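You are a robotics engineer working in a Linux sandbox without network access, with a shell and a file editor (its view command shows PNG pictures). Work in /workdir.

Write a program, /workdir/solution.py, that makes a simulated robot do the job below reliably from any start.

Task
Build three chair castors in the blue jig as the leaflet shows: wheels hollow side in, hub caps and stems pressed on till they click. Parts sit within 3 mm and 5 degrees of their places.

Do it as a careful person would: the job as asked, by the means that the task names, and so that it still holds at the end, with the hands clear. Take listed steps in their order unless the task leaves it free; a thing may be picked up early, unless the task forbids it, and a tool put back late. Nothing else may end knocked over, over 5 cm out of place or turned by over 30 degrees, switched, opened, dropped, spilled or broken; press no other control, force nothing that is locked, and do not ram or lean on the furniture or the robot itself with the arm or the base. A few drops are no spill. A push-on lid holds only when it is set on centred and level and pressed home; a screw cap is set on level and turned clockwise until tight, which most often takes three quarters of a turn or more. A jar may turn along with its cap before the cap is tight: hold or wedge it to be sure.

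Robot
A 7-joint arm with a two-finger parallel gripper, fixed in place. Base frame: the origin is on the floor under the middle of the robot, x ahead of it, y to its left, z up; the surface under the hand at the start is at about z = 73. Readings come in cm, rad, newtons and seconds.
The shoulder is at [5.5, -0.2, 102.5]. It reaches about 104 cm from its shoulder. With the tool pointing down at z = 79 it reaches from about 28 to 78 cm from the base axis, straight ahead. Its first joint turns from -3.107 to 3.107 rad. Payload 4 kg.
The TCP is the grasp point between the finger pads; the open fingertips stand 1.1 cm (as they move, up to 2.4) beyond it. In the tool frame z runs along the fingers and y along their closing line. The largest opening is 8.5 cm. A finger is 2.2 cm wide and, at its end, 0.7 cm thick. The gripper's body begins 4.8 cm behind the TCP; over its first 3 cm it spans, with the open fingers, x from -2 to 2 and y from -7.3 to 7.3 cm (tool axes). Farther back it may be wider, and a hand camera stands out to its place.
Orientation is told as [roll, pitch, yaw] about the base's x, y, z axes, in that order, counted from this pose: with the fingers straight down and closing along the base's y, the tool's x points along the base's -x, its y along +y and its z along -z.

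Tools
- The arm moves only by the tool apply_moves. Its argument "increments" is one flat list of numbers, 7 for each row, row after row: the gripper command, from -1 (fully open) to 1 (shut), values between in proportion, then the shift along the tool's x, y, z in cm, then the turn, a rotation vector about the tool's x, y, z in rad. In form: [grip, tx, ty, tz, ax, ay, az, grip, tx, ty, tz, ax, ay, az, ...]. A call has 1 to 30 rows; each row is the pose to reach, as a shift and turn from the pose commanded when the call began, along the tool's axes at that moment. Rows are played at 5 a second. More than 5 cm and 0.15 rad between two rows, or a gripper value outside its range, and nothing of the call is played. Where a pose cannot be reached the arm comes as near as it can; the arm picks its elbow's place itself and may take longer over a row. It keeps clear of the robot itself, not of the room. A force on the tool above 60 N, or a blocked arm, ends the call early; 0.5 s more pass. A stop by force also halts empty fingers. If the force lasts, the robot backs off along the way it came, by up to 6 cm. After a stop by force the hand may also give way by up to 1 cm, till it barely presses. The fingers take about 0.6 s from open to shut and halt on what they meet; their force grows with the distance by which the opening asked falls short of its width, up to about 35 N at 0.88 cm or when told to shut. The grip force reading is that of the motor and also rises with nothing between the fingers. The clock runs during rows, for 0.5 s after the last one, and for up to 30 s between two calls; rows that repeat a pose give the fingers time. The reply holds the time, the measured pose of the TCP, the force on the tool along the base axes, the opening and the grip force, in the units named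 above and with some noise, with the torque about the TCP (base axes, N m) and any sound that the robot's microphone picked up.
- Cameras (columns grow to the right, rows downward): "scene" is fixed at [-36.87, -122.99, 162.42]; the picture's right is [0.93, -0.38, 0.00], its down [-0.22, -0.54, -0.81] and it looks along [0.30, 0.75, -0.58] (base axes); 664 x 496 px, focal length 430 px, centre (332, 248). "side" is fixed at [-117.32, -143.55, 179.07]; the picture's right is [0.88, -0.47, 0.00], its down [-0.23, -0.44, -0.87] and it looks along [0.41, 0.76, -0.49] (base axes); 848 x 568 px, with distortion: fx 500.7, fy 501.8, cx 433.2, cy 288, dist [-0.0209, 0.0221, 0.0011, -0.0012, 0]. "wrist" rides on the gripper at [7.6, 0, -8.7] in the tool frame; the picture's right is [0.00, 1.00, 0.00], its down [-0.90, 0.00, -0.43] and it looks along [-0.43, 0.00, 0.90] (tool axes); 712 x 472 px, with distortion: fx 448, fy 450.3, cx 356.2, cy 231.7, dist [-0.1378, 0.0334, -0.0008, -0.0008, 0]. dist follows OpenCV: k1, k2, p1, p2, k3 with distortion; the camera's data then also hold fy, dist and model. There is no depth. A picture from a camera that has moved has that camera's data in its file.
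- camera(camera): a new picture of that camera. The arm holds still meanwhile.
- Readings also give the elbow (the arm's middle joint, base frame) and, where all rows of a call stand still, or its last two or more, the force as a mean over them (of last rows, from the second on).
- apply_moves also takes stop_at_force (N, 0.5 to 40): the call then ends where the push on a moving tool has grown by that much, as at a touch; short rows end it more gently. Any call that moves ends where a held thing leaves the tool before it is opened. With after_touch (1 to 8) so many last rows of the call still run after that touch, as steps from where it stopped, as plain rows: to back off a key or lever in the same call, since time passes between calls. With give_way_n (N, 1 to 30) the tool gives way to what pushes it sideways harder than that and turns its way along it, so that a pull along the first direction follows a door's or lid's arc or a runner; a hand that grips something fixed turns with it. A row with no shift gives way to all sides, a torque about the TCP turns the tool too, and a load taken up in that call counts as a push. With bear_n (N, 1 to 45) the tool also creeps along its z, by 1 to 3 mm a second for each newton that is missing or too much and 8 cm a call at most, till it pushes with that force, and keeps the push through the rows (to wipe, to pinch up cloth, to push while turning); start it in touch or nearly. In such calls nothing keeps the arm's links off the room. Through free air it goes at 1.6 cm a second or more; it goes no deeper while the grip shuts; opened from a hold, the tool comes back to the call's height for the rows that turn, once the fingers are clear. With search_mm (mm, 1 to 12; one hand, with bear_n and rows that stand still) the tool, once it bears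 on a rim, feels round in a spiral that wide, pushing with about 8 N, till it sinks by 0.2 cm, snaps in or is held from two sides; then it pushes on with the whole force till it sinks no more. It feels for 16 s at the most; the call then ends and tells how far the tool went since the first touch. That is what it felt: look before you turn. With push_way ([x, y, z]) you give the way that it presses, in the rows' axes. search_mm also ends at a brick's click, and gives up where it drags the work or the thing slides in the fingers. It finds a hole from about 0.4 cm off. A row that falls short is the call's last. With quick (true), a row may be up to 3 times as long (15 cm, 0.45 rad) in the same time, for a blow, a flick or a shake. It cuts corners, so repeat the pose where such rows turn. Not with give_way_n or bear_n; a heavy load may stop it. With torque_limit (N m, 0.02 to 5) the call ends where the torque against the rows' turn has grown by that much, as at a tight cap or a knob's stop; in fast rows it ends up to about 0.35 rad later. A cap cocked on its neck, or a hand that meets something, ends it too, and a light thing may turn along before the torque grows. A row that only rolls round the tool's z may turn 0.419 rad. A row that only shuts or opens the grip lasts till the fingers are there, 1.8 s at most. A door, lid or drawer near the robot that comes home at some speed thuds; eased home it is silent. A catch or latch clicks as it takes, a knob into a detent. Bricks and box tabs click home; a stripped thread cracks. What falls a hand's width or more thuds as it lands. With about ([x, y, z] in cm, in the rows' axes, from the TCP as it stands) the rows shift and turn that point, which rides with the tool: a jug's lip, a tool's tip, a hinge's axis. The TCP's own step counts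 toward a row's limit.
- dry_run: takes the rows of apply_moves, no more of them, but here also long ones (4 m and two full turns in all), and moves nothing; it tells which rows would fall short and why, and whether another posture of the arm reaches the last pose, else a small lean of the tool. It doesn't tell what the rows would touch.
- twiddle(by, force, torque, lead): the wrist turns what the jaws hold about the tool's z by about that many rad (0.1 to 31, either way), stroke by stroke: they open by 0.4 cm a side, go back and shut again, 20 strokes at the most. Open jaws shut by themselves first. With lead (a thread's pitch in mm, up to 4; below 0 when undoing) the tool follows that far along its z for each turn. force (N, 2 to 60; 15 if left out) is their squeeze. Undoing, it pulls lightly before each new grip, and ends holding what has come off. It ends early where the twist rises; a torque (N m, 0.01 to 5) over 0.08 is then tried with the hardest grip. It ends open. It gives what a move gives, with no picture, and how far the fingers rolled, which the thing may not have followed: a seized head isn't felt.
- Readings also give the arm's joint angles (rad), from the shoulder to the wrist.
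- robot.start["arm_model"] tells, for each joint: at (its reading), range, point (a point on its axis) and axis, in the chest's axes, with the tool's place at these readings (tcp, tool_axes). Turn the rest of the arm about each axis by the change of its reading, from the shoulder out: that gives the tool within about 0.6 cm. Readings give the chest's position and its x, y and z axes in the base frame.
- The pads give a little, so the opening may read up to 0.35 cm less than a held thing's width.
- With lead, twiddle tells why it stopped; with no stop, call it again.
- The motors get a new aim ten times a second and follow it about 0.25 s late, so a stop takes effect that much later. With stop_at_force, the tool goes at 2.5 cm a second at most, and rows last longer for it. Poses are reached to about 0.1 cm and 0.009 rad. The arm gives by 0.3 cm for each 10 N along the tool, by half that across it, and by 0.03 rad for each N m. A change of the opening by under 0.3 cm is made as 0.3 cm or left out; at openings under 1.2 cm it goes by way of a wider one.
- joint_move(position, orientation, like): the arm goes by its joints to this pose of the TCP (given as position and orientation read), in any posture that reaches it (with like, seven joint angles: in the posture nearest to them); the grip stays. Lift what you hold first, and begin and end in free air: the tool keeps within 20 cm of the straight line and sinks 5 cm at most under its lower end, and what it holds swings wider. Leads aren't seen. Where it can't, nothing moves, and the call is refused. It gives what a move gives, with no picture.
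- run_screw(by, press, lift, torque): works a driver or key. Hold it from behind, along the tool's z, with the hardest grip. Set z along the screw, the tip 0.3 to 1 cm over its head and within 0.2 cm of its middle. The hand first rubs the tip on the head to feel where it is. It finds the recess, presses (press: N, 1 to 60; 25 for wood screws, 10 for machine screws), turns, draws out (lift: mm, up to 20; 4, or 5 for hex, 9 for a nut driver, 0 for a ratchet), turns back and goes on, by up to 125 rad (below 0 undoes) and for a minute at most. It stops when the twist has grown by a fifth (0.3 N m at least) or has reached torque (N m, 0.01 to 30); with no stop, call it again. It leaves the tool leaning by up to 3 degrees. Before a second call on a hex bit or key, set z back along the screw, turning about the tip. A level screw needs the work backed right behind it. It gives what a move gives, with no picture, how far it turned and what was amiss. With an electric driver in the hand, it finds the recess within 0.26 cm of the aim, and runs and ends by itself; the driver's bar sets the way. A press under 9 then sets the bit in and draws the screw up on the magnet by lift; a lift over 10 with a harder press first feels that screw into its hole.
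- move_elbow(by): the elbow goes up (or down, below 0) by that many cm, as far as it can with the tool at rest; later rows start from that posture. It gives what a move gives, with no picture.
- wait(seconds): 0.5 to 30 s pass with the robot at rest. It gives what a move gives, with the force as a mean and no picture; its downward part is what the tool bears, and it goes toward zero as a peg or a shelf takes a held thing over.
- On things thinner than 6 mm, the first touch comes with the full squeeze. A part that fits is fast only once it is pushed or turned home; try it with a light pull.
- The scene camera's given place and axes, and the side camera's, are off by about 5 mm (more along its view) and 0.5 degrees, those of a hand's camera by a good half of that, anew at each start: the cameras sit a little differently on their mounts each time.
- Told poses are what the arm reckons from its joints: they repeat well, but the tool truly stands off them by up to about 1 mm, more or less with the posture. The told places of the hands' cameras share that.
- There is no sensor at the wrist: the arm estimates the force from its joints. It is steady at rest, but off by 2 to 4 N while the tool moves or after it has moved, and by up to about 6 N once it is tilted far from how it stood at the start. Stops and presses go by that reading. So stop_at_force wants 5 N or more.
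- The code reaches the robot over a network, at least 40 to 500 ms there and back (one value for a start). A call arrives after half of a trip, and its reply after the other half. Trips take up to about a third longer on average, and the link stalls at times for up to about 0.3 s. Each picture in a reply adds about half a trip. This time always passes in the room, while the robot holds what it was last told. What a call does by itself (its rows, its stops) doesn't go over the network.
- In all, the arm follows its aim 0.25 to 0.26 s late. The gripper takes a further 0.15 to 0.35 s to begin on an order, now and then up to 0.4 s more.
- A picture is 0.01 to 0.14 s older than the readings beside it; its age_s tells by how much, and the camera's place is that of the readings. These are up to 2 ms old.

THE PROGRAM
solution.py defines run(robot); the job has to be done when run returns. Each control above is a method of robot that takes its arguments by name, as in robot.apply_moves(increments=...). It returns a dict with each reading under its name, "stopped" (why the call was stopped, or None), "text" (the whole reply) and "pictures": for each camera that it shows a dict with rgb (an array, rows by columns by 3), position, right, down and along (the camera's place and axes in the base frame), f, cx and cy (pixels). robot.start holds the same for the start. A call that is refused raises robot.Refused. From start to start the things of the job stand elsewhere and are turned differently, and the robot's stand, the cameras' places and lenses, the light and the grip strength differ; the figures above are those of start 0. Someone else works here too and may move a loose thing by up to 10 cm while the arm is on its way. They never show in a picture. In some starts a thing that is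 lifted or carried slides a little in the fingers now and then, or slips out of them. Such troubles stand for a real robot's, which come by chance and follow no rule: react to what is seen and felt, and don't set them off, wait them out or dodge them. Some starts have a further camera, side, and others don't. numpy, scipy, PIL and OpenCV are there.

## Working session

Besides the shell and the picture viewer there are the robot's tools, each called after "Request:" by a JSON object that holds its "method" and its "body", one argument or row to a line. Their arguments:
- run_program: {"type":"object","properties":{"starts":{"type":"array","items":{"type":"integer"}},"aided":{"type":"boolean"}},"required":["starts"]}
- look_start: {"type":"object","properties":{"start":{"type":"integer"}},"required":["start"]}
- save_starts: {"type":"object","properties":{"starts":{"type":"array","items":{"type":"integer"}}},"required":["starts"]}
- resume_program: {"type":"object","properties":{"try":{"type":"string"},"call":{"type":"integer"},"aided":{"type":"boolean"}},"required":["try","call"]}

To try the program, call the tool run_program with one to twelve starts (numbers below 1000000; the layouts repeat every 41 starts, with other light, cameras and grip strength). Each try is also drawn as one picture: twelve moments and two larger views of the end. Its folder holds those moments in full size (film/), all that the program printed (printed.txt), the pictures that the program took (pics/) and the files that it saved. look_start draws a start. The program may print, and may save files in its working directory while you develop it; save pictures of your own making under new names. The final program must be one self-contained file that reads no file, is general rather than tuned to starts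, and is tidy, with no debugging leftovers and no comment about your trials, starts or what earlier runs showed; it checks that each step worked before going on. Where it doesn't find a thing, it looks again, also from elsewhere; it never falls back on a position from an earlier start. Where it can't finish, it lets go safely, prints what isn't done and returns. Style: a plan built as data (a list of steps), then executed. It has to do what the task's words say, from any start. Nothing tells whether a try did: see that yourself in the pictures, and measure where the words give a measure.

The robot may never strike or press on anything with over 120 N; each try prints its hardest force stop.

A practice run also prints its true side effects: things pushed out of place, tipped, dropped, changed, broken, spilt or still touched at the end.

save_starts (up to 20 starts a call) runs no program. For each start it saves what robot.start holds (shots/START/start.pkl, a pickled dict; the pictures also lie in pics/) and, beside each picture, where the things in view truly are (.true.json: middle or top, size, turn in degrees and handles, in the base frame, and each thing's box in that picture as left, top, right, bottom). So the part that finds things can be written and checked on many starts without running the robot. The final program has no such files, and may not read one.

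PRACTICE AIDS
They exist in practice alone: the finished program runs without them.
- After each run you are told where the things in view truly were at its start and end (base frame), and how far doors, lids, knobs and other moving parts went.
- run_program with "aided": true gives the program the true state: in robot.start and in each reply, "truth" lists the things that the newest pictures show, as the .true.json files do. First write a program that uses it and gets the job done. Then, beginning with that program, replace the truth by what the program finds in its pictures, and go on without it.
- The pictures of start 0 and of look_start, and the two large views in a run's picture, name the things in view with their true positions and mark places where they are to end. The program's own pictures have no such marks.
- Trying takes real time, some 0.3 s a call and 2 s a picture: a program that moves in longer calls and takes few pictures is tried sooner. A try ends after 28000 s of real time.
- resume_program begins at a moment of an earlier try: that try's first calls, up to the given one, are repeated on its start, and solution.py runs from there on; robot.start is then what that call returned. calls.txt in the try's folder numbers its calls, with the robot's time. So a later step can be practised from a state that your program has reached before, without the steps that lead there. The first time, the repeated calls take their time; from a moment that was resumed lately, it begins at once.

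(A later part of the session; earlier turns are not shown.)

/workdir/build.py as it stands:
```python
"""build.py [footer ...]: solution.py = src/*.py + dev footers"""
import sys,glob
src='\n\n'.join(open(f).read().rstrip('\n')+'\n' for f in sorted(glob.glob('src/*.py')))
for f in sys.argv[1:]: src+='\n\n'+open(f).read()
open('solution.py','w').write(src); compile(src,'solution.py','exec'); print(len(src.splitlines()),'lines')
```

```bash
cd /workdir; cat src/50_hand.py src/55_bench.py src/60_pick.py
```

```text
# -------------------------------------------------------------------- hand

class Mishap(Exception):
    """Something went wrong that another try may mend."""


class Slip(Mishap):
    """The held part has left the fingers."""


class Gone(Mishap):
    """A loose part is not where it was."""


class Lost(Exception):
    """A part of some kind is nowhere to be seen."""

    def __init__(self, kind):
        super().__init__(kind.name)
        self.kind = kind


class Unfinished(Exception):
    """The job cannot go on."""


UPPER_ARM, FOREARM, WRIST_LENGTH = 42.1, 31.5, 31.0
ARM_SPAN = (24.0, 72.0)
MOST_TWIST = 2.75
MOST_ELBOW_SWING = 8.0
WRIST_BEND = (0.2, 1.95)
ROW_TURN = 0.12
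FINGER_PLAY = 0.5
TOUCH = 7.0


class Hand:
    """The arm's tool. Every move is reckoned from the pose that was read last."""

    def __init__(self, robot):
        self.robot, self.mount, self.heard = robot, NO_MOUNT_ERROR, ""
        self.opening_asked, self.held = FULL_OPENING, None
        start = robot.start
        chest = Pose(np.array(start["chest position"]), np.array(start["chest axes"]).T)
        joints = chest(start["arm_model"]["point"])
        self.shoulder = np.array([*joints[0, :2], joints[1, 2]])
        self.note(start)

    def note(self, reply):
        self.reply, self.opening = reply, reply["gripper_width"]
        self.heard += str(reply.get("heard", ""))
        axes = Rotation.from_euler("xyz", reply["orientation"]).as_matrix() @ FINGERS_DOWN
        self.pose = Pose(np.array(reply["position"], float), axes)
        return reply["stopped"]

    def look(self):
        reply = self.robot.camera(camera="wrist")
        self.heard += str(reply.get("heard", ""))
        view = View(reply["pictures"]["wrist"], self.mount, self.opening)
        self.pose = view.tool
        return view

    def forearm(self, pose):
        """The forearm's direction at a pose, with the elbow up."""
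        span = pose((0, 0, -WRIST_LENGTH)) - self.shoulder
        length = np.linalg.norm(span)
        dip = np.arccos(np.clip((length ** 2 + FOREARM ** 2 - UPPER_ARM ** 2) / (2 * length * FOREARM), -1, 1))
        return turn(dip * unit(np.cross(UP, span))) @ span / length

    def twist(self, pose):
        """About how far the last joint is turned at a pose."""
        x, y, _ = self.forearm(pose) @ pose.axes
        return float(np.arctan2(y, x))

    def bend(self, pose):
        return angle_between(self.forearm(pose), pose.axes[:, 2])

    def stretch(self, pose):
        """How far the wrist would be beyond the arm's reach (or, below zero, too near)."""
        span = np.linalg.norm(pose((0, 0, -WRIST_LENGTH)) - self.shoulder)
        return span - np.clip(span, *ARM_SPAN)

    def reaches(self, pose):
        """Whether the arm can take up a pose, coming from one with the fingers down."""
        twists = np.array([self.twist(pose), self.twist(hand_down(pose.at, heading(pose)))])
        return (self.stretch(pose) == 0 and np.abs(twists).max() < MOST_TWIST and np.ptp(twists) < PI / 2
                and WRIST_BEND[0] < self.bend(pose) < WRIST_BEND[1])

    def within_reach(self, pose):
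        outward = (pose.at - self.shoulder) * [1, 1, 0] / gap(pose.at, self.shoulder)
        for _ in range(8):
            pose = pose.shifted(-1.1 * self.stretch(pose) * outward)
        return pose

    def viewpoint(self, target, height, yaw, slant=0.35):
        """A pose in reach from which the camera, that high above the target, looks at it toward about that yaw."""
        for _ in range(3):
            ahead = turn(yaw * UP)[:, 0]
            camera = target + height * (UP - slant * ahead)
            pose = self.within_reach(hand_down(camera - hand_down((0, 0, 0), yaw)(CAMERA_ON_TOOL.at), yaw))
            twist = self.twist(pose)
            yaw += np.clip(twist, -MOST_TWIST, MOST_TWIST) - twist
        return pose

    def play(self, poses, **options):
        """Goes through the poses, one in each row. Tells why it stopped early, or None."""
        for first in range(0, len(poses), 22):
            if np.linalg.norm(poses[first].at - self.pose.at) > 4.9 or np.linalg.norm(
                    turn_between(self.pose.axes, poses[first].axes)) > 0.149:
                return "the arm fell behind"
            inward = self.pose.inverse()
            grip = 1 - 2 * self.opening_asked / FULL_OPENING
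            rows = [(grip, *inward(pose.at), *turn_between(self.pose.axes, pose.axes))
                    for pose in poses[first:first + 22]]
            if self.note(self.robot.apply_moves(increments=np.ravel(rows).tolist(), **options)):
                return self.reply["stopped"]
        return None

    def line(self, start, goal, pace):
        shift, spin = goal.at - start.at, turn_between(start.axes, goal.axes)
        count = int(max(np.linalg.norm(shift) / pace, np.linalg.norm(spin) / ROW_TURN)) + 1
        return [Pose(start.at + share * shift, start.axes @ turn(share * spin))
                for share in np.arange(1, count + 1) / count]

    def move(self, goal, pace=2.5, **options):
        return self.play(self.line(self.pose, goal, pace), **options)

    def raise_elbow(self):
        """Brings the elbow back up if it has wandered to the side."""
        upright = self.pose((0, 0, -WRIST_LENGTH)) - FOREARM * self.forearm(self.pose)
        if not self.held and np.linalg.norm(upright - self.reply["elbow"]) > MOST_ELBOW_SWING:
            self.note(self.robot.move_elbow(by=float(abs(upright[2] - self.reply["elbow"][2]) + 3)))

    def travel(self, goal, height):
        """Goes to a pose by way of at least that height, turning the way that the last joint allows."""
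        def course(pose, twist):
            lean = turn_between(hand_down(pose.at, heading(pose)).axes, pose.axes)
            lean *= np.linalg.norm(lean) < USUAL_LEAN
            facing = twist + wrap(heading(pose) - bearing(pose.at - self.shoulder) - twist - PI) + PI
            return np.array([*pose.at[:2], max(pose.at[2], height), facing, *lean])

        def pose_on(course):
            return self.within_reach(hand_down(course[:3], course[3] + bearing(course[:3] - self.shoulder), course[4:]))

        self.raise_elbow()
        first, last = course(self.pose, self.reply["joint angles"][6]), course(goal, self.twist(goal))
        poses = self.line(self.pose, pose_on(first), 2.5)
        count = int(max(np.linalg.norm((last - first)[:3]) / 3.0, np.linalg.norm((last - first)[3:]) / 0.11)) + 1
        for share in np.arange(1, count + 1) / count:
            poses += self.line(poses[-1], pose_on(first + share * (last - first)), 4.0)
        stopped = self.play(poses + self.line(poses[-1], goal, 2.0))
        self.check_hold()
        if stopped or np.linalg.norm(self.pose.at - goal.at) > 1.0:
            raise Mishap(f"the hand did not get there ({stopped})")

    def feel(self, *legs):
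        """Goes slowly along legs, each a goal and a pace. Tells whether it touched something."""
        poses = [self.pose]
        for goal, pace in legs:
            poses += self.line(poses[-1], goal, pace)
        stopped = self.play(poses[1:], stop_at_force=TOUCH)
        self.check_hold()
        return stopped is not None

    def aim_fingers(self, width):
        self.opening_asked = float(min(width, FULL_OPENING))

    def open_to(self, width):
        self.aim_fingers(width)
        self.play([self.pose] * 2)

    def let_go(self):
        self.held = None
        self.open_to(self.opening + 2 * FINGER_PLAY)

    def check_hold(self):
        if self.held and (self.opening < 0.3 or "left the tool" in str(self.reply["stopped"])):
            name, self.held = self.held.kind.name, None
            raise Slip(f"the {name} slipped out")

    @property
    def clicked(self):
        return "snap" in self.heard or "click" in self.heard

    @property
    def force(self):
        return np.array(self.reply["wrist_force"])
# ------------------------------------------------------------------- bench

TABLE_GUESS = 73.0
CLUTTER_LEVELS = (1.0, 6.0)
PART_CORE = np.array([(x, y, 0.3) for x in (-0.5, 0, 0.5) for y in (-0.5, 0, 0.5)])

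# Where the camera looks (in the jig's axes), from how high, and toward which side.
JIG_VIEWS = [((0, 0), 23, side * PI / 2) for side in (1, 2, 3, 0)]
TABLE_VIEWS = [((x, y), 30, PI / 2) for x, y in ((8, -27), (10, -6), (8, 20), (-4, 22), (-6, -22))]
MORE_VIEWS = [(spot, height, side) for height, side in ((26, PI), (26, -PI / 2), (34, 0))
              for spot in ((-9, -30), (-9, -14), (-9, 10), (-9, 25), (10, 25), (16, 8), (16, -10), (10, -28))]


class Bench:
    """What is known of the table: the jig, the tray, the loose parts and the room between them."""

    def __init__(self, hand):
        self.hand = hand
        self.jig, overview = self.find_jig()
        self.tray, self.loose, self.built, self.chosen, self.failed = None, [], [], [], []
        views = [overview] + [self.look_at(*where) for where in JIG_VIEWS + TABLE_VIEWS]
        hand.mount, self.jig, support = calibrate(views, self.jig)
        if support < 0.4:
            raise Unfinished("the jig could not be measured")
        for view in views:
            view.mount = hand.mount
        around = [(x, y, -PLATE) for x in range(-9, 9) for y in range(-18, 18) if not (-7 < x < 5 and abs(y) < 15)]
        self.table_colour = np.median(overview.colours(self.jig(around)), 0)
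        self.area = Map(self.jig((5, 0, -PLATE)), 55, 0.5)
        self.unseen = np.ones((len(CLUTTER_LEVELS), *self.area.points.shape[:2]), bool)
        for view in views:
            self.take_in(view)
        self.look_further()
        self.last_place = self.jig.at
        places = [self.jig.at, *(part.pose.at for part in self.loose)]
        self.layout = cv2.convexHull(np.array(places, np.float32)[:, :2].copy())

    @property
    def table(self):
        return self.jig.at[2] - PLATE

    def find_jig(self):
        """Looks from above at the blue patches of the first pictures, then all round the hand."""
        hand, height = self.hand, TABLE_GUESS + PLATE
        guesses = [guess for picture in hand.robot.start["pictures"].values()
                   for guess in jig_guesses(View(picture), height)]
        places = [plate.at for _, plate in sorted(guesses, key=lambda guess: guess[0])[:3]]
        places += [np.array([*hand.pose.at[:2], height]) + 15 * turn(n * PI / 2 * UP)[0] for n in range(4)]
        for _ in range(10):
            if not places:
                break
            place = places.pop(0)
            pose = hand.viewpoint(place, 38, bearing(place - hand.shoulder) + PI)
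            hand.travel(pose, pose.at[2])
            view = hand.look()
            for misfit, plate in sorted(jig_guesses(view, height), key=lambda guess: guess[0])[:1]:
                fit = fit_jig(view, plate)
                if fit.support > 0.4 and fit.shown > 0.8:
                    return fit.pose, view
                if gap(plate.at, place) > 5:
                    places.insert(0, plate.at)
        raise Unfinished("the jig was not found")

    def look_at(self, spot, height, side):
        pose = self.hand.viewpoint(self.jig((*spot, -PLATE)), height, self.jig.yaw + side)
        self.hand.travel(pose, pose.at[2])
        return self.hand.look()

    def more_views(self):
        """Yields pictures of the table from many more places, the nearest first."""
        left = list(MORE_VIEWS)
        while left:
            where = min((where for where in left if where[1:] == left[0][1:]),
                        key=lambda where: gap(self.jig((*where[0], 0)), self.hand.pose.at))
            left.remove(where)
            yield self.look_at(*where)

    def look_further(self):
        def complete():
            return all(len(self.all_of(kind)) >= len(STATIONS) for kind in KINDS)

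        for view in () if complete() else self.more_views():
            self.take_in(view)
            if complete():
                return

    def all_of(self, kind):
        return [part for part in self.loose if part.kind is kind]

    def ready(self, kind):
        return [part for part in self.all_of(kind) if not part.fallen]

    def beyond_layout(self, spot):
        """How far a place is outside the ground on which the parts were laid out."""
        return -cv2.pointPolygonTest(self.layout, (float(spot[0]), float(spot[1])), True)

    def footprint(self, thing):
        cells = np.linalg.norm(self.area.points - thing.pose.at, axis=2) < 17
        cells[cells] = distances(self.area.points[cells] + 0.5 * UP, [thing]) < 1.0
        return cells

    def forget(self, part):
        self.loose = [other for other in self.loose if other is not part]
        self.unseen[:, self.footprint(part.thing)] = False
        self.last_place = part.pose.at

    def fitted(self):
        return [Part(step.kind, step.seat(self.jig)) for step in self.built]

    def assembly(self):
        return [Thing(JIG, self.jig), *(part.thing for part in self.fitted())]

    def things(self, but=None):
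        trays = [] if self.tray is None else [Thing(TRAY, self.tray)]
        return self.assembly() + trays + [part.thing for part in self.loose if part is not but]

    def scan(self, view):
        """Notes the free space that a picture shows, and forgets the parts in whose place it shows the bare table."""
        scan = Scan(view, self.table, self.table_colour, self.assembly())
        for part in self.loose:
            if scan.behind(scan.is_bare, part.pose(PART_CORE)).all():
                self.forget(part)
        for unseen, level in zip(self.unseen, CLUTTER_LEVELS):
            unseen &= ~scan.behind(scan.is_bare, self.area.points + level * UP)
        return scan

    def take_in(self, view, doubted=None):
        """Adds the parts that a picture shows. The doubted one is kept only if it is among them."""
        scan = self.scan(view)
        if doubted:
            self.forget(doubted)
        tray = scan.tray()
        self.tray = self.tray if tray is None else tray
        for part in scan.parts([doubted] if doubted else []) + ([] if self.tray is None else scan.stems(self.tray)):
            twins = [other for other in self.loose if gap(other.pose.at, part.pose.at) < 1.5]
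            if all(part.support > twin.support and not twin.stray for twin in twins):
                self.loose = [other for other in self.loose if other not in twins] + [part]

    def clutter_distances(self):
        """For each level, how far each place is from space that is neither seen to be free nor a known thing's."""
        known, layers = np.any([self.footprint(thing) for thing in self.things()], 0), []
        for unseen in self.unseen:
            clutter = cv2.morphologyEx((unseen & ~known).astype(np.uint8), cv2.MORPH_OPEN, self.area.disc(0.5))
            outside, inside = (cv2.distanceTransform(mask, cv2.DIST_L2, 5) for mask in (1 - clutter, clutter))
            layers.append((outside - inside) * self.area.cell)
        return layers
# ----------------------------------------------------------------- picking

CARRY_HEIGHT = 8.0
CLEAR_HEIGHT = 19.0
LEANS = np.radians([0, 8, -8, 16, -16, 24, -24])
RUN_IN = 2.2

Grasp = namedtuple("Grasp", "part grip tool")
Held = namedtuple("Held", "kind grip pose")

# A choice: its own cost, the tool poses that it needs room for, the opening
# there, and a part that the fingers may touch.
Option = namedtuple("Option", "choice cost tools opening but", defaults=[None])


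def tool_on(grip, yaw, lean):
    """The tool's pose in the part's axes."""
    tips = hand_down(np.array(grip.tips) + 0.65 * abs(np.sin(lean)) * UP, yaw, (0, lean, 0))
    return Pose(tips((0, 0, -fingertip(grip.width))), tips.axes)


def downward(closing):
    """The way down between pads with that closing line."""
    return unit(closing[2] * closing - UP)


def open_for(grip):
    return grip.width + 2 * FINGER_PLAY


class Room:
    """Judges tool poses by the room that the hand has there."""

    def __init__(self, bench):
        self.bench, self.hand, self.clutter = bench, bench.hand, bench.clutter_distances()

    def strain(self, tool, rise=CARRY_HEIGHT):
        """What a pose costs the arm, if it reaches it and the one above it."""
        hand, lean = self.hand, PI - tool.lean
        if not (hand.reaches(tool) and hand.reaches(tool.shifted(rise * UP))):
            return np.inf
        return 1.5 * lean + 0.1 * abs(hand.twist(tool)) + 8 * max(0, 0.8 - hand.bend(tool)) * (lean > USUAL_LEAN)

    def crowding(self, tool, opening, but=None):
        points = tool(np.vstack([HAND_POINTS, finger_points(opening)]))
        height = points[:, 2] - self.bench.table
        if height[:len(HAND_POINTS)].min() < 0.5:
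            return np.inf
        low, high = (self.bench.area.read(layer, points) for layer in self.clutter)
        unknown = np.where(height > CLUTTER_LEVELS[1] - 1, high, low)[height < 22].min(initial=np.inf)
        near = [thing for thing in self.bench.things(but) if gap(thing.pose.at, tool.at) < 28]
        known = distances(points[height < CARRY_HEIGHT], near).min(initial=np.inf)
        failed = sum(np.linalg.norm(tool.at - other.at) < 1 and abs(tool.axes[:, 1] @ other.axes[:, 1]) > 0.9
                     for other in self.bench.failed)
        return 4 * max(0, 0.8 - known) ** 2 + 30 * max(0, 0.1 - known) + 0.3 * max(0, 1.0 - unknown) + 2 * failed

    def cheapest(self, options, what):
        best, least = None, np.inf
        for option in sorted(options, key=lambda option: option.cost):
            if option.cost >= least:
                break
            cost = option.cost + sum(self.crowding(tool, option.opening, option.but) for tool in option.tools)
            if cost < least:
                best, least = option, cost
        log("cheapest", what, round(least, 2))
        if best is None:
            raise Mishap(f"{what} is out of reach")
        self.bench.chosen = best.tools[:1]
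        return best.choice

    def deliveries(self, step, grip, in_hand):
        """The tool poses that put a held part on its seat."""
        seat = step.seat(self.bench.jig)
        spins = ALL_ROUND + seat.yaw - heading(seat @ in_hand.inverse()) if step.kind.round else [0.0]
        tools = [seat @ Pose.level((0, 0, 0), spin) @ in_hand.inverse() for spin in spins]
        rise = self.bench.table + CARRY_HEIGHT - seat.at[2]
        return [Option(tool, self.strain(tool, rise), [tool], open_for(grip)) for tool in tools]

    def best_grasp(self, step, parts):
        options = []
        for grip, lean in product(step.kind.grips, LEANS):
            onward = None
            for yaw in ALL_ROUND if grip.yaw is None else [grip.yaw]:
                on_part = tool_on(grip, yaw, lean)
                if onward is None or not step.kind.round:
                    onward = min(option.cost for option in self.deliveries(step, grip, on_part.inverse()))
                for part in parts:
                    tool = part.pose @ on_part
                    cost = grip.cost + onward + self.strain(tool)
                    options.append(Option(Grasp(part, grip, tool), cost, [tool], open_for(grip), part))
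        return self.cheapest(options, f"the {step.kind.name}")

    def viewpoints(self, spot, height, count):
        """Free poses that look at a spot from sides well apart."""
        hand, options, chosen = self.hand, [], []
        for yaw in ALL_ROUND[::2]:
            pose = hand.viewpoint(spot, height, yaw, slant=0.6)
            camera = pose @ CAMERA_ON_TOOL
            aside = angle_between(spot - camera.at, camera.axes[:, 2])
            options.append((self.crowding(pose, FULL_OPENING) + 10 * max(0, aside - 0.35)
                            + 0.1 * abs(hand.twist(pose) - hand.twist(hand.pose)), pose))
        for _ in range(count):
            chosen.append(min(options, key=lambda option: option[0] + sum(
                max(0, 2.0 - abs(wrap(heading(option[1]) - heading(pose)))) ** 2 for pose in chosen))[1])
        return sorted(chosen, key=hand.twist, reverse=hand.twist(hand.pose) > 0)


def lifted(bench, tool, height=CARRY_HEIGHT):
    """The pose above a tool pose with the fingertips at a height over the table."""
    tips = tool((0, 0, fingertip(bench.hand.opening_asked)))
    return tool.shifted((bench.table + height - tips[2]) * UP)


def go_to(bench, goal):
    """Travels with an empty hand: low over short ways and from the jig, else high."""
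    short = gap(bench.hand.pose.at, bench.jig.at) < 15 or gap(bench.hand.pose.at, goal.at) < 12
    bench.hand.travel(goal, goal.at[2] if short else max(goal.at[2], lifted(bench, goal, CLEAR_HEIGHT).at[2]))


def approach(bench, step):
    """Brings the open hand over a part that a close look bears out, and tells how to take it."""
    hand, parts = bench.hand, bench.ready(step.kind)
    parts = [part for part in parts if part.stray] or parts
    for looks in range(4):
        grasp = Room(bench).best_grasp(step, parts)
        hand.aim_fingers(open_for(grasp.grip))
        above = lifted(bench, grasp.tool)
        if looks and gap(above.at, hand.pose.at) < 1 and np.linalg.norm(turn_between(above.axes, hand.pose.axes)) < 0.3:
            break
        go_to(bench, above)
        if grasp.part.stray or looks == 3:
            break
        bench.take_in(hand.look(), doubted=grasp.part)
        parts = [part for part in bench.ready(step.kind) if gap(part.pose.at, grasp.part.pose.at) < 1.5]
        log("above", step, grasp.grip.width, round(np.degrees(PI - above.lean)), parts and (parts[0].pose.at - grasp.part.pose.at, round(parts[0].support, 2)))
        if not parts:
            raise Gone(f"the {step.kind.name} is not where it was seen")
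    return grasp


def take(bench, grasp):
    """Comes down round a part from above it, makes sure that it is there, and grips it."""
    hand, (part, grip, tool) = bench.hand, grasp
    bench.forget(part)
    down = downward(tool.axes[:, 1])
    near = tool.shifted(-RUN_IN * down)
    over = near.shifted(max(0, hand.pose.at[2] - near.at[2] - 0.7) * UP)
    touched = hand.feel((over, 1.0), (near, 0.5), (tool.shifted(-down), 0.5), (tool, 0.25))
    if touched and hand.pose.at[2] > tool.at[2] + 0.25:
        raise Mishap("the fingers met something on the way down")
    spread = (0.3, 0.3, 0.08, 0.02, 0.02, 0.1) if part.stray else ON_TABLE if part.kind.round else TURNING_ON_TABLE
    fit = locate([hand.look()], part.kind.model, part.pose, spread, (6, 4, 3, 2, 2), bench.things())
    log("down", fit.pose.at - part.pose.at, round(fit.support, 2), round(fit.shown, 2), hand.pose.at - tool.at)
    if fit.support < 0.3 or gap(fit.pose(grip.tips), part.pose(grip.tips)) > 0.3:
        raise Gone(f"the {part.kind.name} is no longer between the fingers")
    in_hand = tool.inverse() @ part.pose
    offset = hand.pose.inverse()(fit.pose(grip.tips)) - in_hand(grip.tips)
    hand.open_to(0)
    log("shut", hand.opening, offset)
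    if not -0.4 < hand.opening - grip.width < 0.7:
        hand.open_to(max(hand.opening, grip.width) + 2 * FINGER_PLAY)
        raise Mishap(f"the fingers did not close on the {part.kind.name}")
    hand.held = Held(part.kind, grip, in_hand.shifted(offset * [1, 0, 1]))
```

```bash
cd /workdir; cat src/65_strays.py src/67_turn.py
```

```text
# ------------------------------------------------------------------ strays
# A part that has slipped out or was moved is looked for by its colour and
# measured from several sides.

FARTHEST_STRAY = 14.0
ANY_WAY = (0.5, 0.5, 0.5, 0.2, 0.2, 0.2)


def tilts():
    """Turns that take the z axis to directions all round, about ten degrees apart."""
    return [turn(yaw * UP) @ turn((0, tilt, 0)) for tilt in np.linspace(0, PI, 19)
            for yaw in np.linspace(0, 2 * PI, max(1, round(36 * np.sin(tilt))), endpoint=False)]


def meeting_point(rays, near):
    """The point nearest to rays, each given by two points on it."""
    normal = [np.eye(3) - np.outer(unit(b - a), unit(b - a)) for a, b in rays]
    return np.linalg.solve(sum(normal) + 0.01 * np.eye(3), sum(m @ a for m, (a, _) in zip(normal, rays)) + 0.01 * near)


class Inspection:
    """Pictures of one place from several sides, searched for a part that may lie any way."""

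    def __init__(self, bench, kind, scans, spot):
        self.bench, self.kind, self.scans, self.spot = bench, kind, scans, spot
        self.views = [scan.view for scan in scans]
        self.near = [thing for thing in bench.things() if gap(thing.pose.at, spot) < (22 if thing.model is JIG else 12)]

    def parts(self, guesses):
        fits = [locate(self.views, self.kind.model, guess, ANY_WAY, (10, 7, 5, 3, 2, 2), self.near) for guess in guesses]
        return [Part(self.kind, fit.pose, fit.support, stray=True) for fit in fits if fit.shown > 0.4]

    def guesses(self, middles):
        """Poses that fit the pictures' edges, with the part's middle at one of some points close together."""
        kind, centre = self.kind, middles.mean(0)

        def best(model, turns, point=centre, shifts=middles - centre):
            return search(self.views, model, [Pose(point - axes @ kind.middle, axes) for axes in turns], shifts, self.near)

        if kind is CASTOR_BODY:
            discs = best(BODY_DISC, [axes for axes in tilts() if axes[2, 2] > -0.1])[:4]
            discs = [locate(self.views, BODY_DISC, disc, ANY_WAY, (8, 5, 3, 2), self.near) for disc in discs]
            disc = max(discs, key=lambda fit: fit.support).pose
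            spins = [disc.axes @ turn((flip, 0, 0)) @ turn(yaw * UP)
                     for flip in (0, PI) for yaw in np.arange(0, 2 * PI, 0.07)]
            return best(BODY, spins, disc(kind.middle), shift_grid(0.15, 0.15, 0.15))[:4]
        if kind is CASTOR_STEM:
            return best(STEM, [axes @ ALONG_X.T for axes in tilts()])[:12]
        poses = best(kind.model, tilts())[:8]
        return poses + [Pose(pose(2 * np.array(kind.middle)), pose.axes @ turn((PI, 0, 0))) for pose in poses[:3]]

    def is_possible(self, part):
        """Whether a part lies neither in the table nor in a known thing."""
        outline = part.outline
        return (outline[:, 2].min() > self.bench.table - 0.25 and np.mean(distances(outline, self.near) < -0.25) < 0.08
                and distances(part.pose([part.kind.middle]), self.near)[0] > 0)

    def lying_at(self, middles):
        return list(filter(self.is_possible, self.parts(self.guesses(middles))))

    def on_mates(self):
        """Fits of a part that has gone some of the way to a free seat."""
        kind, jig = self.kind, self.bench.jig
        way, taken = jig.axes @ kind.way, [step.station for step in self.bench.built if step.kind is kind]
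        seats = [kind.seat_in(jig, station) for station in range(len(STATIONS)) if station not in taken]
        yaws = np.arange(0, 2 * PI, 0.07) if kind is CASTOR_BODY else [0.0]
        poses = [seat.shifted(-back * way) @ Pose.level((0, 0, 0), yaw) for seat in seats if gap(seat.at, self.spot) < 6
                 for back in np.arange(0.25, kind.entry + 0.25, 1.0) for yaw in yaws]
        return self.parts(search(self.views, kind.model, poses, np.outer(np.arange(-0.5, 0.6, 0.1), way), self.near)[:3])

    def coloured_blocks(self):
        """Yields, block by block, the free points round the spot at which the pictures show the kind's colour."""
        points = self.spot + shift_grid(5.0, 0.2, 4.0)
        points = points[points[:, 2] > self.bench.table + 0.2]
        seen = np.array([scan.behind(scan.closed(scan.coloured_like(self.kind), 0.6), points) for scan in self.scans]) > 0
        points, seen = points[seen.sum(0) > 1], seen[:, seen.sum(0) > 1]
        shown = np.array([view.shows(points, self.near) for view in self.views])
        points = points[(seen | ~shown).all(0) & (distances(points, self.near) > 0.4)]
        while len(points) > 20:
            near = np.linalg.norm(points - self.spot, axis=1)
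            block = np.abs(points - points[near <= near.min() + 1.5].mean(0)).max(1) < 1.6
            block[near.argmin()] = True
            yield points[block]
            points = points[~block]

    def best_part(self):
        within = {"grey": 2.0 if self.kind is CASTOR_BODY else 1.3}.get(self.kind.colour, 0.9)
        found = self.on_mates()
        for middles in chain([self.spot + shift_grid(within, 0.15 + 0.03 * within, 0.8)], islice(self.coloured_blocks(), 8)):
            found += self.lying_at(middles)
            if any(part.support > 0.7 for part in found):
                break
        return max(found, key=lambda part: part.support, default=None)


def settled(part, table):
    """A stray with one of its cross axes level; one that stands on the table as laid out is a stray no more."""
    axes = part.pose.axes
    if part.pose.lean < 0.06 and part.pose.at[2] < table + 0.2 and part.kind is not CASTOR_STEM:
        return Part(part.kind, Pose.level((*part.pose.at[:2], table), part.pose.yaw), part.support)
    if part.kind is CASTOR_STEM:
        axes = turn(bearing(axes[:, 0]) * UP) @ turn((0, angle_between(axes[:, 0], UP) - PI / 2, 0))
    elif part.kind.round:
        axes = turn(bearing(axes[:, 2]) * UP) @ turn((0, part.pose.lean, 0))
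    return Part(part.kind, Pose(part.pose.at, axes), part.support, stray=True)


def examine(bench, kind, spot):
    """Looks at a place from three sides for a part of the kind. Tells the part, or None."""
    hand, scans, rays = bench.hand, [], []
    masked = distances(spot[None], bench.assembly())[0] < 2
    hand.aim_fingers(FULL_OPENING)
    for pose in Room(bench).viewpoints(spot, 19, 3):
        go_to(bench, pose)
        scans.append(bench.scan(hand.look()))
        spots = sorted(scans[-1].strange_spots(kind, bench.loose + bench.fitted()), key=lambda other: gap(other, spot))
        rays += [(scans[-1].view.camera.at, other) for other in spots[:1] if gap(other, spot) < 4]
        if len(scans) > 1 and not (rays or masked):
            log("examine", kind.name, bench.jig.inverse()(spot), len(rays))
            return None
    log("examine", kind.name, bench.jig.inverse()(spot), len(rays))
    part = Inspection(bench, kind, scans, meeting_point(rays, spot)).best_part()
    log("found", kind.name, part and (bench.jig.inverse()(part.pose(kind.middle)), round(np.degrees(part.pose.lean)), round(part.outline[:, 2].min() - bench.table, 2), round(part.support, 2)))
    return settled(part, bench.table) if part and part.support > (0.55 if len(rays) > 1 else 0.68) else None


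def likely_spots(bench, kind, views, place):
    """The strange patches of a kind's colour that no other of the views belies, the likeliest first."""
    scans, clutter = [bench.scan(view) for view in views], bench.clutter_distances()[0]
    spots = [spot for scan in scans for spot in scan.strange_spots(kind, bench.loose + bench.fitted())
             if bench.beyond_layout(spot) < FARTHEST_STRAY
             and not any(other.behind(other.is_bare, spot + 2 * PART_CORE - 0.6 * UP).all() for other in scans)]
    spots.sort(key=lambda spot: gap(spot, place) + 2 * max(0, bench.beyond_layout(spot))
               + 30 * (bench.area.read(clutter, spot) < -0.6))
    return spots


def hunt(bench, kind):
    """Looks for one more part of a kind: among the surplus of its colour, where it was last, then everywhere."""
    hand, place, tried = bench.hand, bench.last_place, []

    def near_views():
        hand.aim_fingers(FULL_OPENING)
        for pose in Room(bench).viewpoints(np.array([*place[:2], bench.table]), 27, 3):
            go_to(bench, pose)
            yield hand.look()

    def new_spots(views, count):
        spots = likely_spots(bench, kind, views, place)
        return islice((spot for spot in spots if all(gap(spot, other) > 2.5 for other in tried)), count)

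    def surplus_spots():
        for part in sorted(bench.loose, key=lambda part: part.support):
            alike = [other for other in bench.loose + bench.fitted() if other.kind is part.kind]
            if part.kind.colour == kind.colour and part in alike and len(alike) > len(STATIONS):
                bench.forget(part)
                yield part.pose(part.kind.middle)
                bench.loose.append(part)

    def all_spots():
        yield from surplus_spots()
        yield from new_spots(near_views(), 3)
        yield np.array([*place[:2], bench.table + 3])
        yield from new_spots(bench.more_views(), 8)

    for spot in all_spots():
        tried.append(spot)
        if part := examine(bench, kind, spot):
            bench.loose.append(part)
            return True
    return False
# ----------------------------------------------------------------- righting
# A part that lies wrongly is taken with the hand leaning one way and put down
# in a free place with it leaning the other, as often as needed.

MOST_LEAN = np.radians(55)
TURNING_LEANS = np.radians([-45, -30, -15, 0, 15, 30, 45, 55])
PINCH_DEPTHS = ((1.5, 0.0), (0.6, 0.5), (0.35, 1.2))


def pinch_poses(part, pinch, table):
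    """Yields the tool poses for a pinch, leaning more or less and reaching more or less deep, each with a cost."""
    point, line = part.pose(pinch.point), part.pose.axes @ pinch.line
    down, fingers = downward(line), finger_points(pinch.width + 2 * FINGER_PLAY)
    for closing, lean in product((line, -line), TURNING_LEANS) if abs(line[2]) < 0.6 else ():
        axes = np.stack([np.cross(closing, down), closing, down], 1) @ turn((0, lean, 0))
        tool = Pose(point + (0.8 - fingertip(pinch.width)) * axes[:, 2], axes)
        deepest = ((tool(fingers) - point) @ down).max()
        room = deepest - max(0, table + 0.1 - tool(fingers)[:, 2].min()) / -down[2]
        for depth, cost in PINCH_DEPTHS:
            if room > 0.3 and (depth < room or cost == 0):
                yield tool.shifted((min(depth, room) - deepest) * down), cost


def turning_grasp(bench, part):
    """The grasp of a stray that has room and lets it be put down the nearest to upright."""
    room, kind, options = Room(bench), part.kind, []
    for pinch in kind.pinches:
        fingers = finger_points(pinch.width + 2 * FINGER_PLAY)
        for tool, cost in pinch_poses(part, pinch, bench.table):
            tools = [tool, tool.shifted(-RUN_IN * downward(tool.axes[:, 1]))]
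            angle = angle_between(-part.pose.axes[:, 2], tool.axes[:, 2])
            cost += min((left + 0.5 * abs(angle - tilt) for tilt, left in kind.restings if abs(angle - tilt) < 0.8), default=9)
            cost += room.strain(tool) + 2 * abs(tool.axes[2, 1])
            if cost < np.inf:
                cost += 30 * max(0, 0.1 - distances(np.vstack([pose(fingers) for pose in tools]), [part.thing]).min())
                grip = Grip(part.pose.inverse()(tool((0, 0, fingertip(pinch.width)))), None, pinch.width, 0)
                options.append(Option(Grasp(part, grip, tool), cost, tools, open_for(grip), part))
    return room.cheapest(options, f"the fallen {kind.name}")


def settings(held):
    """Yields the tool poses that set a held part down at the origin, each with a cost for what is then left to do."""
    down = -held.pose.axes[:, 2]
    angle, about = angle_between(down, UP), unit(np.cross(down, UP))
    for tilt, left in held.kind.restings:
        if abs(angle - tilt) <= MOST_LEAN:
            tool = hand_down((0, 0, 0), 0, (angle - tilt) * about)
            part = Part(held.kind, tool @ held.pose)
            lowest = min(part.outline[:, 2].min() - 0.03, tool(finger_points(open_for(held.grip)))[:, 2].min() - 0.05)
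            yield tool.shifted(-np.array([*part.pose(held.kind.middle)[:2], lowest])), left


def free_places(room):
    """Yields places among those where the parts were laid out, the freest first, each with the room round it."""
    bench = room.bench
    spots = np.array([spot for spot in bench.area.points[::2, ::2].reshape(-1, 3) if bench.beyond_layout(spot) < -0.5])
    free = np.minimum(distances(spots + 0.5 * UP, bench.things()), bench.area.read(room.clutter[0], spots))
    free = np.minimum(free, [4 - bench.beyond_layout(spot) for spot in spots])
    while len(spots):
        yield spots[free.argmax()], free.max()
        apart = np.linalg.norm(spots - spots[free.argmax()], axis=1) > 4
        spots, free = spots[apart], free[apart]


def put_aside(bench):
    """Sets the held part down in a free place, as upright as the hand can."""
    hand, held, room, options = bench.hand, bench.hand.held, Room(bench), []
    hand.move(lifted(bench, hand.pose, CARRY_HEIGHT + 3), pace=1.5)
    hand.check_hold()
    for (setting, left), (spot, free), yaw in product(settings(held), islice(free_places(room), 14), ALL_ROUND[::2]):
        tools = [Pose.level(spot, yaw) @ setting]
        cost = left + room.strain(tools[0]) + 0.3 * max(0, 7 - free) ** 2 + 0.02 * gap(spot, hand.pose.at)
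        axis = (tools[0] @ held.pose).axes[:, 2]
        if axis[2] < 0.5:
            tools.append(hand_down(spot + 2.5 * UP, bearing(axis), (0, MOST_LEAN, 0)))
            cost += min(room.strain(tools[1]) - 1.5, 3)
        options.append(Option(tools[0], cost, tools, open_for(held.grip)))
    tool = room.cheapest(options, "a free place")
    log("aside", bench.jig.inverse()(tool.at), round(np.degrees(PI - tool.lean)), round(np.degrees((tool @ held.pose).lean)))
    hand.travel(tool.shifted(CARRY_HEIGHT * UP), tool.at[2] + CARRY_HEIGHT + 2)
    hand.feel((tool.shifted(UP), 0.8), (tool, 0.2))
    bench.last_place = tool.at
    hand.let_go()
    hand.move(hand.pose.shifted(-4 * hand.pose.axes[:, 2]), pace=0.8)
    hand.move(lifted(bench, hand.pose, CARRY_HEIGHT + 1))


def turn_over(bench, part):
    grasp = turning_grasp(bench, part)
    log("turn", grasp.grip.width, round(np.degrees(PI - grasp.tool.lean)), round(grasp.tool.axes[2, 1], 2))
    bench.hand.aim_fingers(open_for(grasp.grip))
    go_to(bench, lifted(bench, grasp.tool, CARRY_HEIGHT + 2))
    take(bench, grasp)
    put_aside(bench)
```

```bash
cd /workdir; cat src/70_fit.py src/80_plan.py; cat e5.py e10.py d1.py lg.sh ms.sh t_ex.py t_sh.py
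```

```text
# ----------------------------------------------------------------- fitting

HOVER = 0.7
ENTRY_TRIES = [(0.0, 0.0)] * 2 + [(radius * np.cos(angle), radius * np.sin(angle))
                                  for radius in (0.12, 0.24) for angle in np.arange(6) * PI / 3]
CRADLE_DEPTH = 0.86
ON_BLOCK = Grip((*BLOCK[:2], BODY_WIDTH), None, 0.0, 0)
ROUND_BLOCK = Grip((-4.7, SOCKET[1], BODY_WIDTH + 0.2), None, 4.0, 0)


def locate_held(view, held):
    """The held part's pose in the tool's axes: where it was, unless it is seen to have slid."""
    model, before = held.kind.model, view.tool @ held.pose
    pivot = before(held.grip.tips) - 0.5 * view.tool.axes[:, 2]

    def slid(pose, x):
        pads = Pose(pivot, view.tool.axes)
        return pads @ NO_MOUNT_ERROR.nudged(x) @ pads.inverse() @ pose

    def fit(guess, spread, reaches):
        sighting = Sighting(view, model, lambda x: slid(guess, x), lambda x: view.camera, view.fingers)
        x, support, shown = fit_edges([sighting], spread, reaches)
        return Fit(view.tool.inverse() @ slid(guess, x), support, shown)

    spin = 0.05 * (held.kind is CASTOR_BODY)
    firm = fit(before, (0.05, 0.05, 0.03, 0.003, 0.005, spin), (4, 3, 2, 2))
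    tilts = [slid(before, np.array([0, 0, 0, 0, tilt, 0])) for tilt in np.arange(-0.4, 0.41, 0.05)]
    shifts = np.array([(x, 0, z) for x in np.arange(-1, 1.01, 0.08) for z in np.arange(-0.2, 1.3, 0.15)])
    loose = fit(search([view], model, tilts, shifts @ view.tool.axes.T)[0], (0.3, 0.05, 0.3, 0.01, 0.1, spin), (6, 4, 3, 2, 2))
    log("held", *[f"{f.pose(held.grip.tips) - held.pose(held.grip.tips)} {Rotation.from_matrix(f.pose.axes @ held.pose.axes.T).as_rotvec()} {f.support:.2f} |" for f in (firm, loose)])
    return loose if loose.support > firm.support + 0.08 else firm


def draw_back(bench):
    """Draws a held stem straight out of the socket that it is in."""
    hand = bench.hand
    if hand.held and hand.held.kind is CASTOR_STEM:
        collar = bench.jig.inverse()(hand.pose(hand.held.pose.at)) - CASTOR_STEM.seat
        if collar[0] > -STEM_PIN - 0.3 and any(np.hypot(collar[1] - y, collar[2]) < 0.5 for y in STATIONS):
            hand.move(hand.pose.shifted(-(collar[0] + STEM_PIN + HOVER) * bench.jig.axes[:, 0]), pace=0.4)


class Fitting:
    """A held part on the way to its seat."""

    def __init__(self, bench, step):
        self.bench, self.hand, self.step = bench, bench.hand, step
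        self.kind, self.seat = step.kind, step.seat(bench.jig)
        self.way = bench.jig.axes @ step.kind.way
        room, held = Room(bench), self.hand.held
        self.tool = room.cheapest(room.deliveries(step, held.grip, held.pose), "the seat")

    def short_by(self, distance):
        return self.tool.shifted(-distance * self.way)

    def left(self):
        return float((self.tool.at - self.hand.pose.at) @ self.way)

    def bring(self):
        height = self.tool.at[2] + self.bench.table + CARRY_HEIGHT - self.seat.at[2]
        draw_back(self.bench)
        self.hand.travel(self.short_by(self.kind.entry + HOVER), height)

    def aim(self):
        """Measures the part in the hand and the jig in one picture, and the tool's pose at the seat from them."""
        view = self.hand.look()
        fit = locate_held(view, self.hand.held)
        jig = locate([view], JIG, self.bench.jig, (0.1, 0.1, 0.03, 0, 0, 0.002),
                     in_front=[Thing(self.kind.model, view.tool @ fit.pose), *self.bench.assembly()[1:]])
        log("jig", jig.pose.at - self.bench.jig.at, round(jig.support, 2), round(jig.shown, 2))
        if fit.support < 0.35:
            self.hand.open_to(0)
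            self.hand.check_hold()
            raise Mishap(f"the {self.kind.name} cannot be made out in the hand")
        self.hand.held, self.seat = self.hand.held._replace(pose=fit.pose), self.step.seat(jig.pose)
        upright = self.seat @ fit.pose.inverse()
        spin = wrap(heading(self.tool) - heading(upright)) if self.kind.round else 0.0
        self.tool = self.seat @ Pose.level((0, 0, 0), spin) @ fit.pose.inverse()

    def enter(self):
        """Starts the part on its mate, trying round the aim where it meets the rim."""
        hand, entry = self.hand, self.kind.entry
        across = np.cross(self.way, self.seat.axes[:, 1]), self.seat.axes[:, 1]
        for count, offset in enumerate(ENTRY_TRIES):
            if count < 2:
                self.aim()
                aimed = self.tool
            self.tool = aimed.shifted(np.dot(offset, across))
            hand.feel((self.short_by(entry + 0.3), 0.4), (self.short_by(max(entry - 0.7, -0.2)), 0.12))
            log("enter", count, hand.reply["stopped"] is not None, hand.pose.at - self.short_by(entry).at, hand.force)
            if self.left() < entry - 0.28:
                return
            hand.move(self.short_by(entry + HOVER))
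        raise Mishap(f"the {self.kind.name} does not go on")

    def lower(self, to):
        """Goes on until the part is that far from its seat, or touches."""
        if self.left() > to + 0.15:
            self.hand.feel((self.short_by(min(to + 0.7, self.left())), 0.4), (self.short_by(to), 0.12))
        log("lower", self.hand.pose.at - self.tool.at, self.hand.force)

    def press_home(self):
        """Pushes harder and harder until it clicks, then takes the load off. Tells whether it clicked."""
        hand, start, rest = self.hand, self.hand.pose.at, self.hand.force
        for pushes in range(1, 14):
            if hand.clicked or (rest - hand.force) @ self.way > 32 or self.left() < -0.6:
                break
            hand.move(hand.pose.shifted(0.2 * self.way))
        log("press", pushes, hand.heard, hand.pose.at - self.tool.at, hand.force)
        hand.move(hand.pose.shifted(min(0, (hand.pose.at - start) @ self.way - 0.2 * (pushes - 1)) * self.way))
        return hand.clicked

    def let_go(self):
        self.bench.last_place = self.seat.at
        self.hand.let_go()
        self.hand.move(lifted(self.bench, self.hand.pose, CARRY_HEIGHT + 0.5))

    def over_block(self, grip):
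        """Goes to above the body's block, with the fingers across it. Tells the tool's pose down there."""
        room = Room(self.bench)
        tools = [self.seat @ tool_on(grip, yaw, lean) for yaw in (0, PI) for lean in LEANS]
        tool = room.cheapest([Option(tool, room.strain(tool) + 0.3 * abs(room.hand.twist(tool) - room.hand.twist(self.tool)),
                                     [], grip.width) for tool in tools], "the cradle")
        self.hand.aim_fingers(grip.width)
        self.hand.travel(tool.shifted(2 * UP), lifted(self.bench, tool).at[2])
        return tool

    def block_is_down(self):
        """Feels how high the top of the block is."""
        tool = self.over_block(ON_BLOCK)
        self.hand.feel((tool.shifted(1.2 * UP), 0.4), (tool.shifted(-0.25 * UP), 0.15))
        height = self.hand.pose.at[2] - tool.at[2]
        log("block", round(height, 2), self.hand.force)
        self.hand.move(lifted(self.bench, self.hand.pose, CARRY_HEIGHT + 0.5))
        return height < CRADLE_DEPTH / 2

    def sweep_block(self, by):
        """Slides a block that lies on the cradle's wall to and fro, so that it drops in."""
        tool, side = self.over_block(ROUND_BLOCK), self.seat.axes[:, 1]
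        swing = (ROUND_BLOCK.width - BODY_WIDTH) / 2 + by
        self.hand.feel((tool, 0.3), (tool.shifted(swing * side), 0.15), (tool.shifted(-swing * side), 0.15), (tool, 0.6))
        self.hand.move(lifted(self.bench, self.hand.pose, CARRY_HEIGHT + 0.5))


def set_down(fitting):
    fitting.enter()
    fitting.lower(-0.3)
    fitting.let_go()


def set_in_cradle(fitting):
    fitting.enter()
    fitting.lower(CRADLE_DEPTH - 0.15)
    fitting.let_go()
    for by in (0.2, 0.35, 0.5):
        if fitting.block_is_down():
            return
        fitting.sweep_block(by)
    if not fitting.block_is_down():
        raise Mishap("the body does not drop into its cradle")


def press_on(fitting):
    fitting.hand.heard = ""
    fitting.enter()
    fitting.lower(0.1)
    if not fitting.press_home():
        raise Mishap(f"the {fitting.kind.name} did not click")
    fitting.let_go()


def shows_seated(bench, step, view):
    seat, way = step.seat(bench.jig), bench.jig.axes @ step.kind.way
    others = [Thing(JIG, bench.jig.shifted(-0.1 * UP)),
              *(Thing(other.kind.model, other.seat(bench.jig)) for other in bench.built if other != step)]
    spread = (0.1, 0.1, 0.2, 0.03, 0.03, 0.05 * (not step.kind.round))
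    fit = max((locate([view], step.kind.model, seat.shifted(-back * way), spread, in_front=others)
               for back in (0, 0.4, 0.8)), key=lambda fit: fit.support)
    off = seat.inverse() @ fit.pose
    log("after", off.at, turn_between(np.eye(3), off.axes), round(fit.support, 2), round(fit.shown, 2))
    return fit.support > 0.45 and np.linalg.norm(off.at) < 0.35 and off.lean < 0.1


def is_seated(bench, step):
    """Whether the step's part is seen in its seat, from where the hand is or else from two other sides."""
    hand = bench.hand
    if shows_seated(bench, step, hand.look()):
        return True
    hand.aim_fingers(FULL_OPENING)
    for pose in Room(bench).viewpoints(step.seat(bench.jig).at, 19, 2):
        go_to(bench, pose)
        if shows_seated(bench, step, hand.look()):
            return True
    return False
# -------------------------------------------------------------------- plan

LEAFLET = [(AXLE_PIN, set_down), (LOWER_WHEEL, set_down), (CASTOR_BODY, set_in_cradle),
           (UPPER_WHEEL, set_down), (HUB_CAP, press_on), (CASTOR_STEM, press_on)]
PLAN = [Step(kind, station, action) for kind, action in LEAFLET for station in range(len(STATIONS))]
TRIES = 8


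def recheck_axles(bench, place):
    """Takes back the steps whose bare axles something near a place has knocked out."""
    last_place = bench.last_place
    for step in list(bench.built):
        bare = all(other is step or other.station != step.station for other in bench.built)
        if bare and gap(place, step.seat(bench.jig).at) < 15 and not is_seated(bench, step):
            bench.built.remove(step)
    bench.last_place = last_place


def gather(bench, plan):
    """Sees to it that the parts still wanted are known, that the next one stands ready, and that none lies at the jig."""
    for _ in range(14):
        wanted = [step.kind for step in plan if step not in bench.built]
        short = [kind for kind in KINDS if len(bench.all_of(kind)) < wanted.count(kind)]
        awkward = [part for part in bench.loose if part.stray and (
            part.kind is wanted[0] and not bench.ready(part.kind) or distances(part.outline, bench.assembly()).min() < 1)]
        if short:
            if not hunt(bench, short[0]):
                raise Lost(short[0])
        elif awkward:
            turn_over(bench, awkward[0])
            recheck_axles(bench, awkward[0].pose.at)
        else:
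            return
    raise Mishap("a fallen part does not stay upright")


def carry_out(bench, step):
    take(bench, approach(bench, step))
    fitting = Fitting(bench, step)
    fitting.bring()
    step.action(fitting)
    if not is_seated(bench, step):
        raise Mishap(f"the {step.kind.name} is not in its place")
    bench.built.append(step)


def free_hand(bench):
    hand = bench.hand
    draw_back(bench)
    hand.move(hand.pose.shifted(max(0, bench.table + CARRY_HEIGHT + 6 - hand.pose.at[2]) * UP), pace=1.0)
    hand.check_hold()
    if hand.held:
        put_aside(bench)


def attempt(bench, what, action, *details):
    """Runs an action and tells whether it went without a mishap."""
    try:
        action(bench, *details)
    except (Mishap, bench.hand.robot.Refused) as mishap:
        print(f"At the {what}: {mishap}.")
        log("MISHAP", mishap)
        if isinstance(mishap, Slip):
            bench.last_place = bench.hand.pose.at
        elif not isinstance(mishap, Gone):
            bench.failed += bench.chosen
        return False
    return True


def regain(bench, step):
    if not (any(attempt(bench, step, free_hand) for _ in range(3))
            and any(attempt(bench, step, recheck_axles, bench.last_place) for _ in range(3))):
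        raise Unfinished("the hand cannot be freed")


def advance(bench, plan):
    gather(bench, plan)
    carry_out(bench, next(step for step in plan if step not in bench.built))


def without(plan, step):
    """The plan less a step and those that build on it."""
    earlier = KINDS[:KINDS.index(step.kind)]
    return [other for other in plan if other.station != step.station or other.kind in earlier]


def execute(bench, plan):
    """Does the steps in their order. A castor that lacks a part, or for which a step keeps failing, is left."""
    mishaps = Counter()
    while steps := [step for step in plan if step not in bench.built]:
        try:
            if attempt(bench, steps[0], advance, plan):
                continue
        except Lost as lost:
            print(f"One {lost.kind.name} cannot be found.")
            plan = without(plan, [step for step in steps if step.kind is lost.kind][-1])
            continue
        regain(bench, steps[0])
        mishaps[steps[0]] += 1
        if mishaps[steps[0]] >= TRIES:
            plan = without(plan, steps[0])


def withdraw(hand):
    """Lets go of what is still held, after lowering it until it rests, and lifts the hand clear."""
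    with suppress(Mishap, hand.robot.Refused):
        if hand.held:
            hand.feel((hand.pose.shifted((TABLE_GUESS - hand.pose.at[2]) * UP), 0.4))
            hand.let_go()
    with suppress(hand.robot.Refused):
        hand.move(hand.within_reach(hand.pose.shifted(max(0, TABLE_GUESS + 22 - hand.pose.at[2]) * UP)))


def run(robot):
    hand, built = Hand(robot), []
    try:
        bench = Bench(hand)
        built = bench.built
        execute(bench, PLAN)
    except (Unfinished, Mishap, robot.Refused) as reason:
        print(f"Stopping: {reason}.")
    withdraw(hand)
    left = [str(step) for step in PLAN if step not in built]
    print("Not done: " + ", ".join(left) + "." if left else "All three castors are built.")
_carry=carry_out
def carry_out(b,step):
    save_state(b); _carry(b,step)
_regain=regain
def regain(b,step):
    save_state(b); _regain(b,step)
_run=run
def run(robot):
    t=_time.process_time(); _run(Spy(robot)); print('cpu',round(_time.process_time()-t))
# full plan with slips injected along the carry: SLIPS maps the number of a carry to the share of its way
_bring=Fitting.bring; _COUNT=[0]
def bring(self):
    hand=self.hand; key=(self.kind.name,self.step.station)
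    if key not in SLIPS: return _bring(self)
    share=SLIPS.pop(key); _play=hand.play
    def play(poses,**o):
        hand.play=_play
        n=max(3,int(share*len(poses))); _play(poses[:n-1],**o)
        hand.aim_fingers(hand.opening+1.5); held=hand.held; hand.held=None; _play(poses[n-1:n+2]); 
        log('forced slip',key,self.bench.jig.inverse()(hand.pose.at))
        raise Slip('forced slip')
    hand.play=play; _bring(self)
Fitting.bring=bring
_run0=run
def run(robot):
    global SLIPS
    rng=np.random.default_rng(int(abs(sum(robot.start['joint angles']))*1000)+SEED)
    SLIPS={(k.name,int(rng.integers(3))):float(rng.uniform(.25,.95)) for k in KINDS}
    _run0(robot)
SEED=0
#!/bin/bash
# lg.sh start [pattern] : short log of the newest try of a start
d=$(ls -d /workdir/runs/*_start$1 | tail -1); echo $d; grep -v ' apply_moves ' $d/log.txt | grep -E "${2:-.}" | sed -E 's/ +/ /g; s/array//g; s/([ \[-])0\./\1./g' | cut -c1-190
#!/bin/bash
# ms.sh start [run]: the mishap story of a try
d=$(ls -d /workdir/runs/${2:-*}_start$1 | tail -1); echo $d; grep -v ' apply_moves \| move_elbow \|TEXT' $d/log.txt | awk '{if($2=="MISHAP"&&!k)print p; k=0; if($2~/^(MISHAP|found|turn|aside|forced)$/||t>0){print;k=1}; if($2=="turn")t=3; if($2=="MISHAP"||$2=="aside")t=0; t--; p=$0}' | sed -E 's/ +/ /g; s/array//g; s/np.float64//g; s/([ \[\(-])0\./\1./g' | cut -c1-150
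# replay the examines of a run offline: t_ex.py run[:call,call] ...
from t_m import *
import time
K={k.name:k for k in S.KINDS}
def replay(d,n,kind,spot):
    ns=pics(d,max(1,n-14),n)[-3:]; b=load(d,ns[0])[0]; views=[load(d,k)[1] for k in ns]
    spot=b.jig(spot); b.loose=[p for p in b.loose if S.gap(p.pose.at,spot)>2.5 or p.kind is not kind]
    it=iter(views); b.hand.look=lambda:next(it); S.go_to=lambda *a:None; vp=S.Room.viewpoints; S.Room.viewpoints=lambda *a:[0]*3
    out=[]; S.log=lambda *a:out.append(a); p=S.examine(b,kind,spot); S.Room.viewpoints=vp; return b,views,p,out
def examines(a):
    d,*only=a.split(':')
    for l in open(f'runs/{d}/log.txt'):
        m=re.match(r'#(\d+) examine (.*?) \[(.*)\] (\d)',l)
        if m and (m.group(1) in only[0].split(',') if only else m.group(4)!='0'): yield d,int(m.group(1)),K[m.group(2)],np.array(m.group(3).split(),float)
if __name__=='__main__':
  ims=[];lab=[]
  for a in sys.argv[1:]:
    for d,n,kind,spot in examines(a):
        t=time.time(); b,views,p,out=replay(d,n,kind,spot); s=f'{d} {n} {kind.name} {out[0][-1]} -> {out[-1][2:] if len(out)>1 else None} {time.time()-t:.0f}s'
        if p:
            ims.append(draw(S,views[1],[p.thing],maxw=260,pad=25)); lab.append(f'{d[4:]} {n} {p.support:.2f}')
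            b.loose.append(p); t=time.time(); out.clear()
            try: g=S.turning_grasp(b,p); s+=f' | w{g.grip.width} lean {np.degrees(S.PI-g.tool.lean):.0f} side {g.tool.axes[2,1]:.2f} cost {out[-1][-1]} {time.time()-t:.0f}s'
            except S.Mishap as e: s+=str(e)
        print(re.sub(r'\s+',' ',s.replace('array','').replace('np.float64','')),flush=True)
  if ims: mont.mont(ims,'v/a.png',6,1,labels=lab)
from t_m import *
ims=[];lab=[]
for a in sys.argv[3:]:
    d,r=a.split(':'); lo,hi=map(int,(r+'-'+r).split('-')[:2])
    for n in pics(d,lo,hi):
        im=cpic(f'runs/{d}/c{n:03d}.pkl')['rgb']; ims.append((255*np.clip(im[...,::-1]/230.,0,1)**.7).astype(np.uint8)); lab.append(f'{d}:{n}')
mont.mont(ims,'v/a.png',int(sys.argv[1]),float(sys.argv[2]),labels=lab)
```

```bash
cd /workdir; python build.py devhead.py e5.py
```

```text
2029 lines
```

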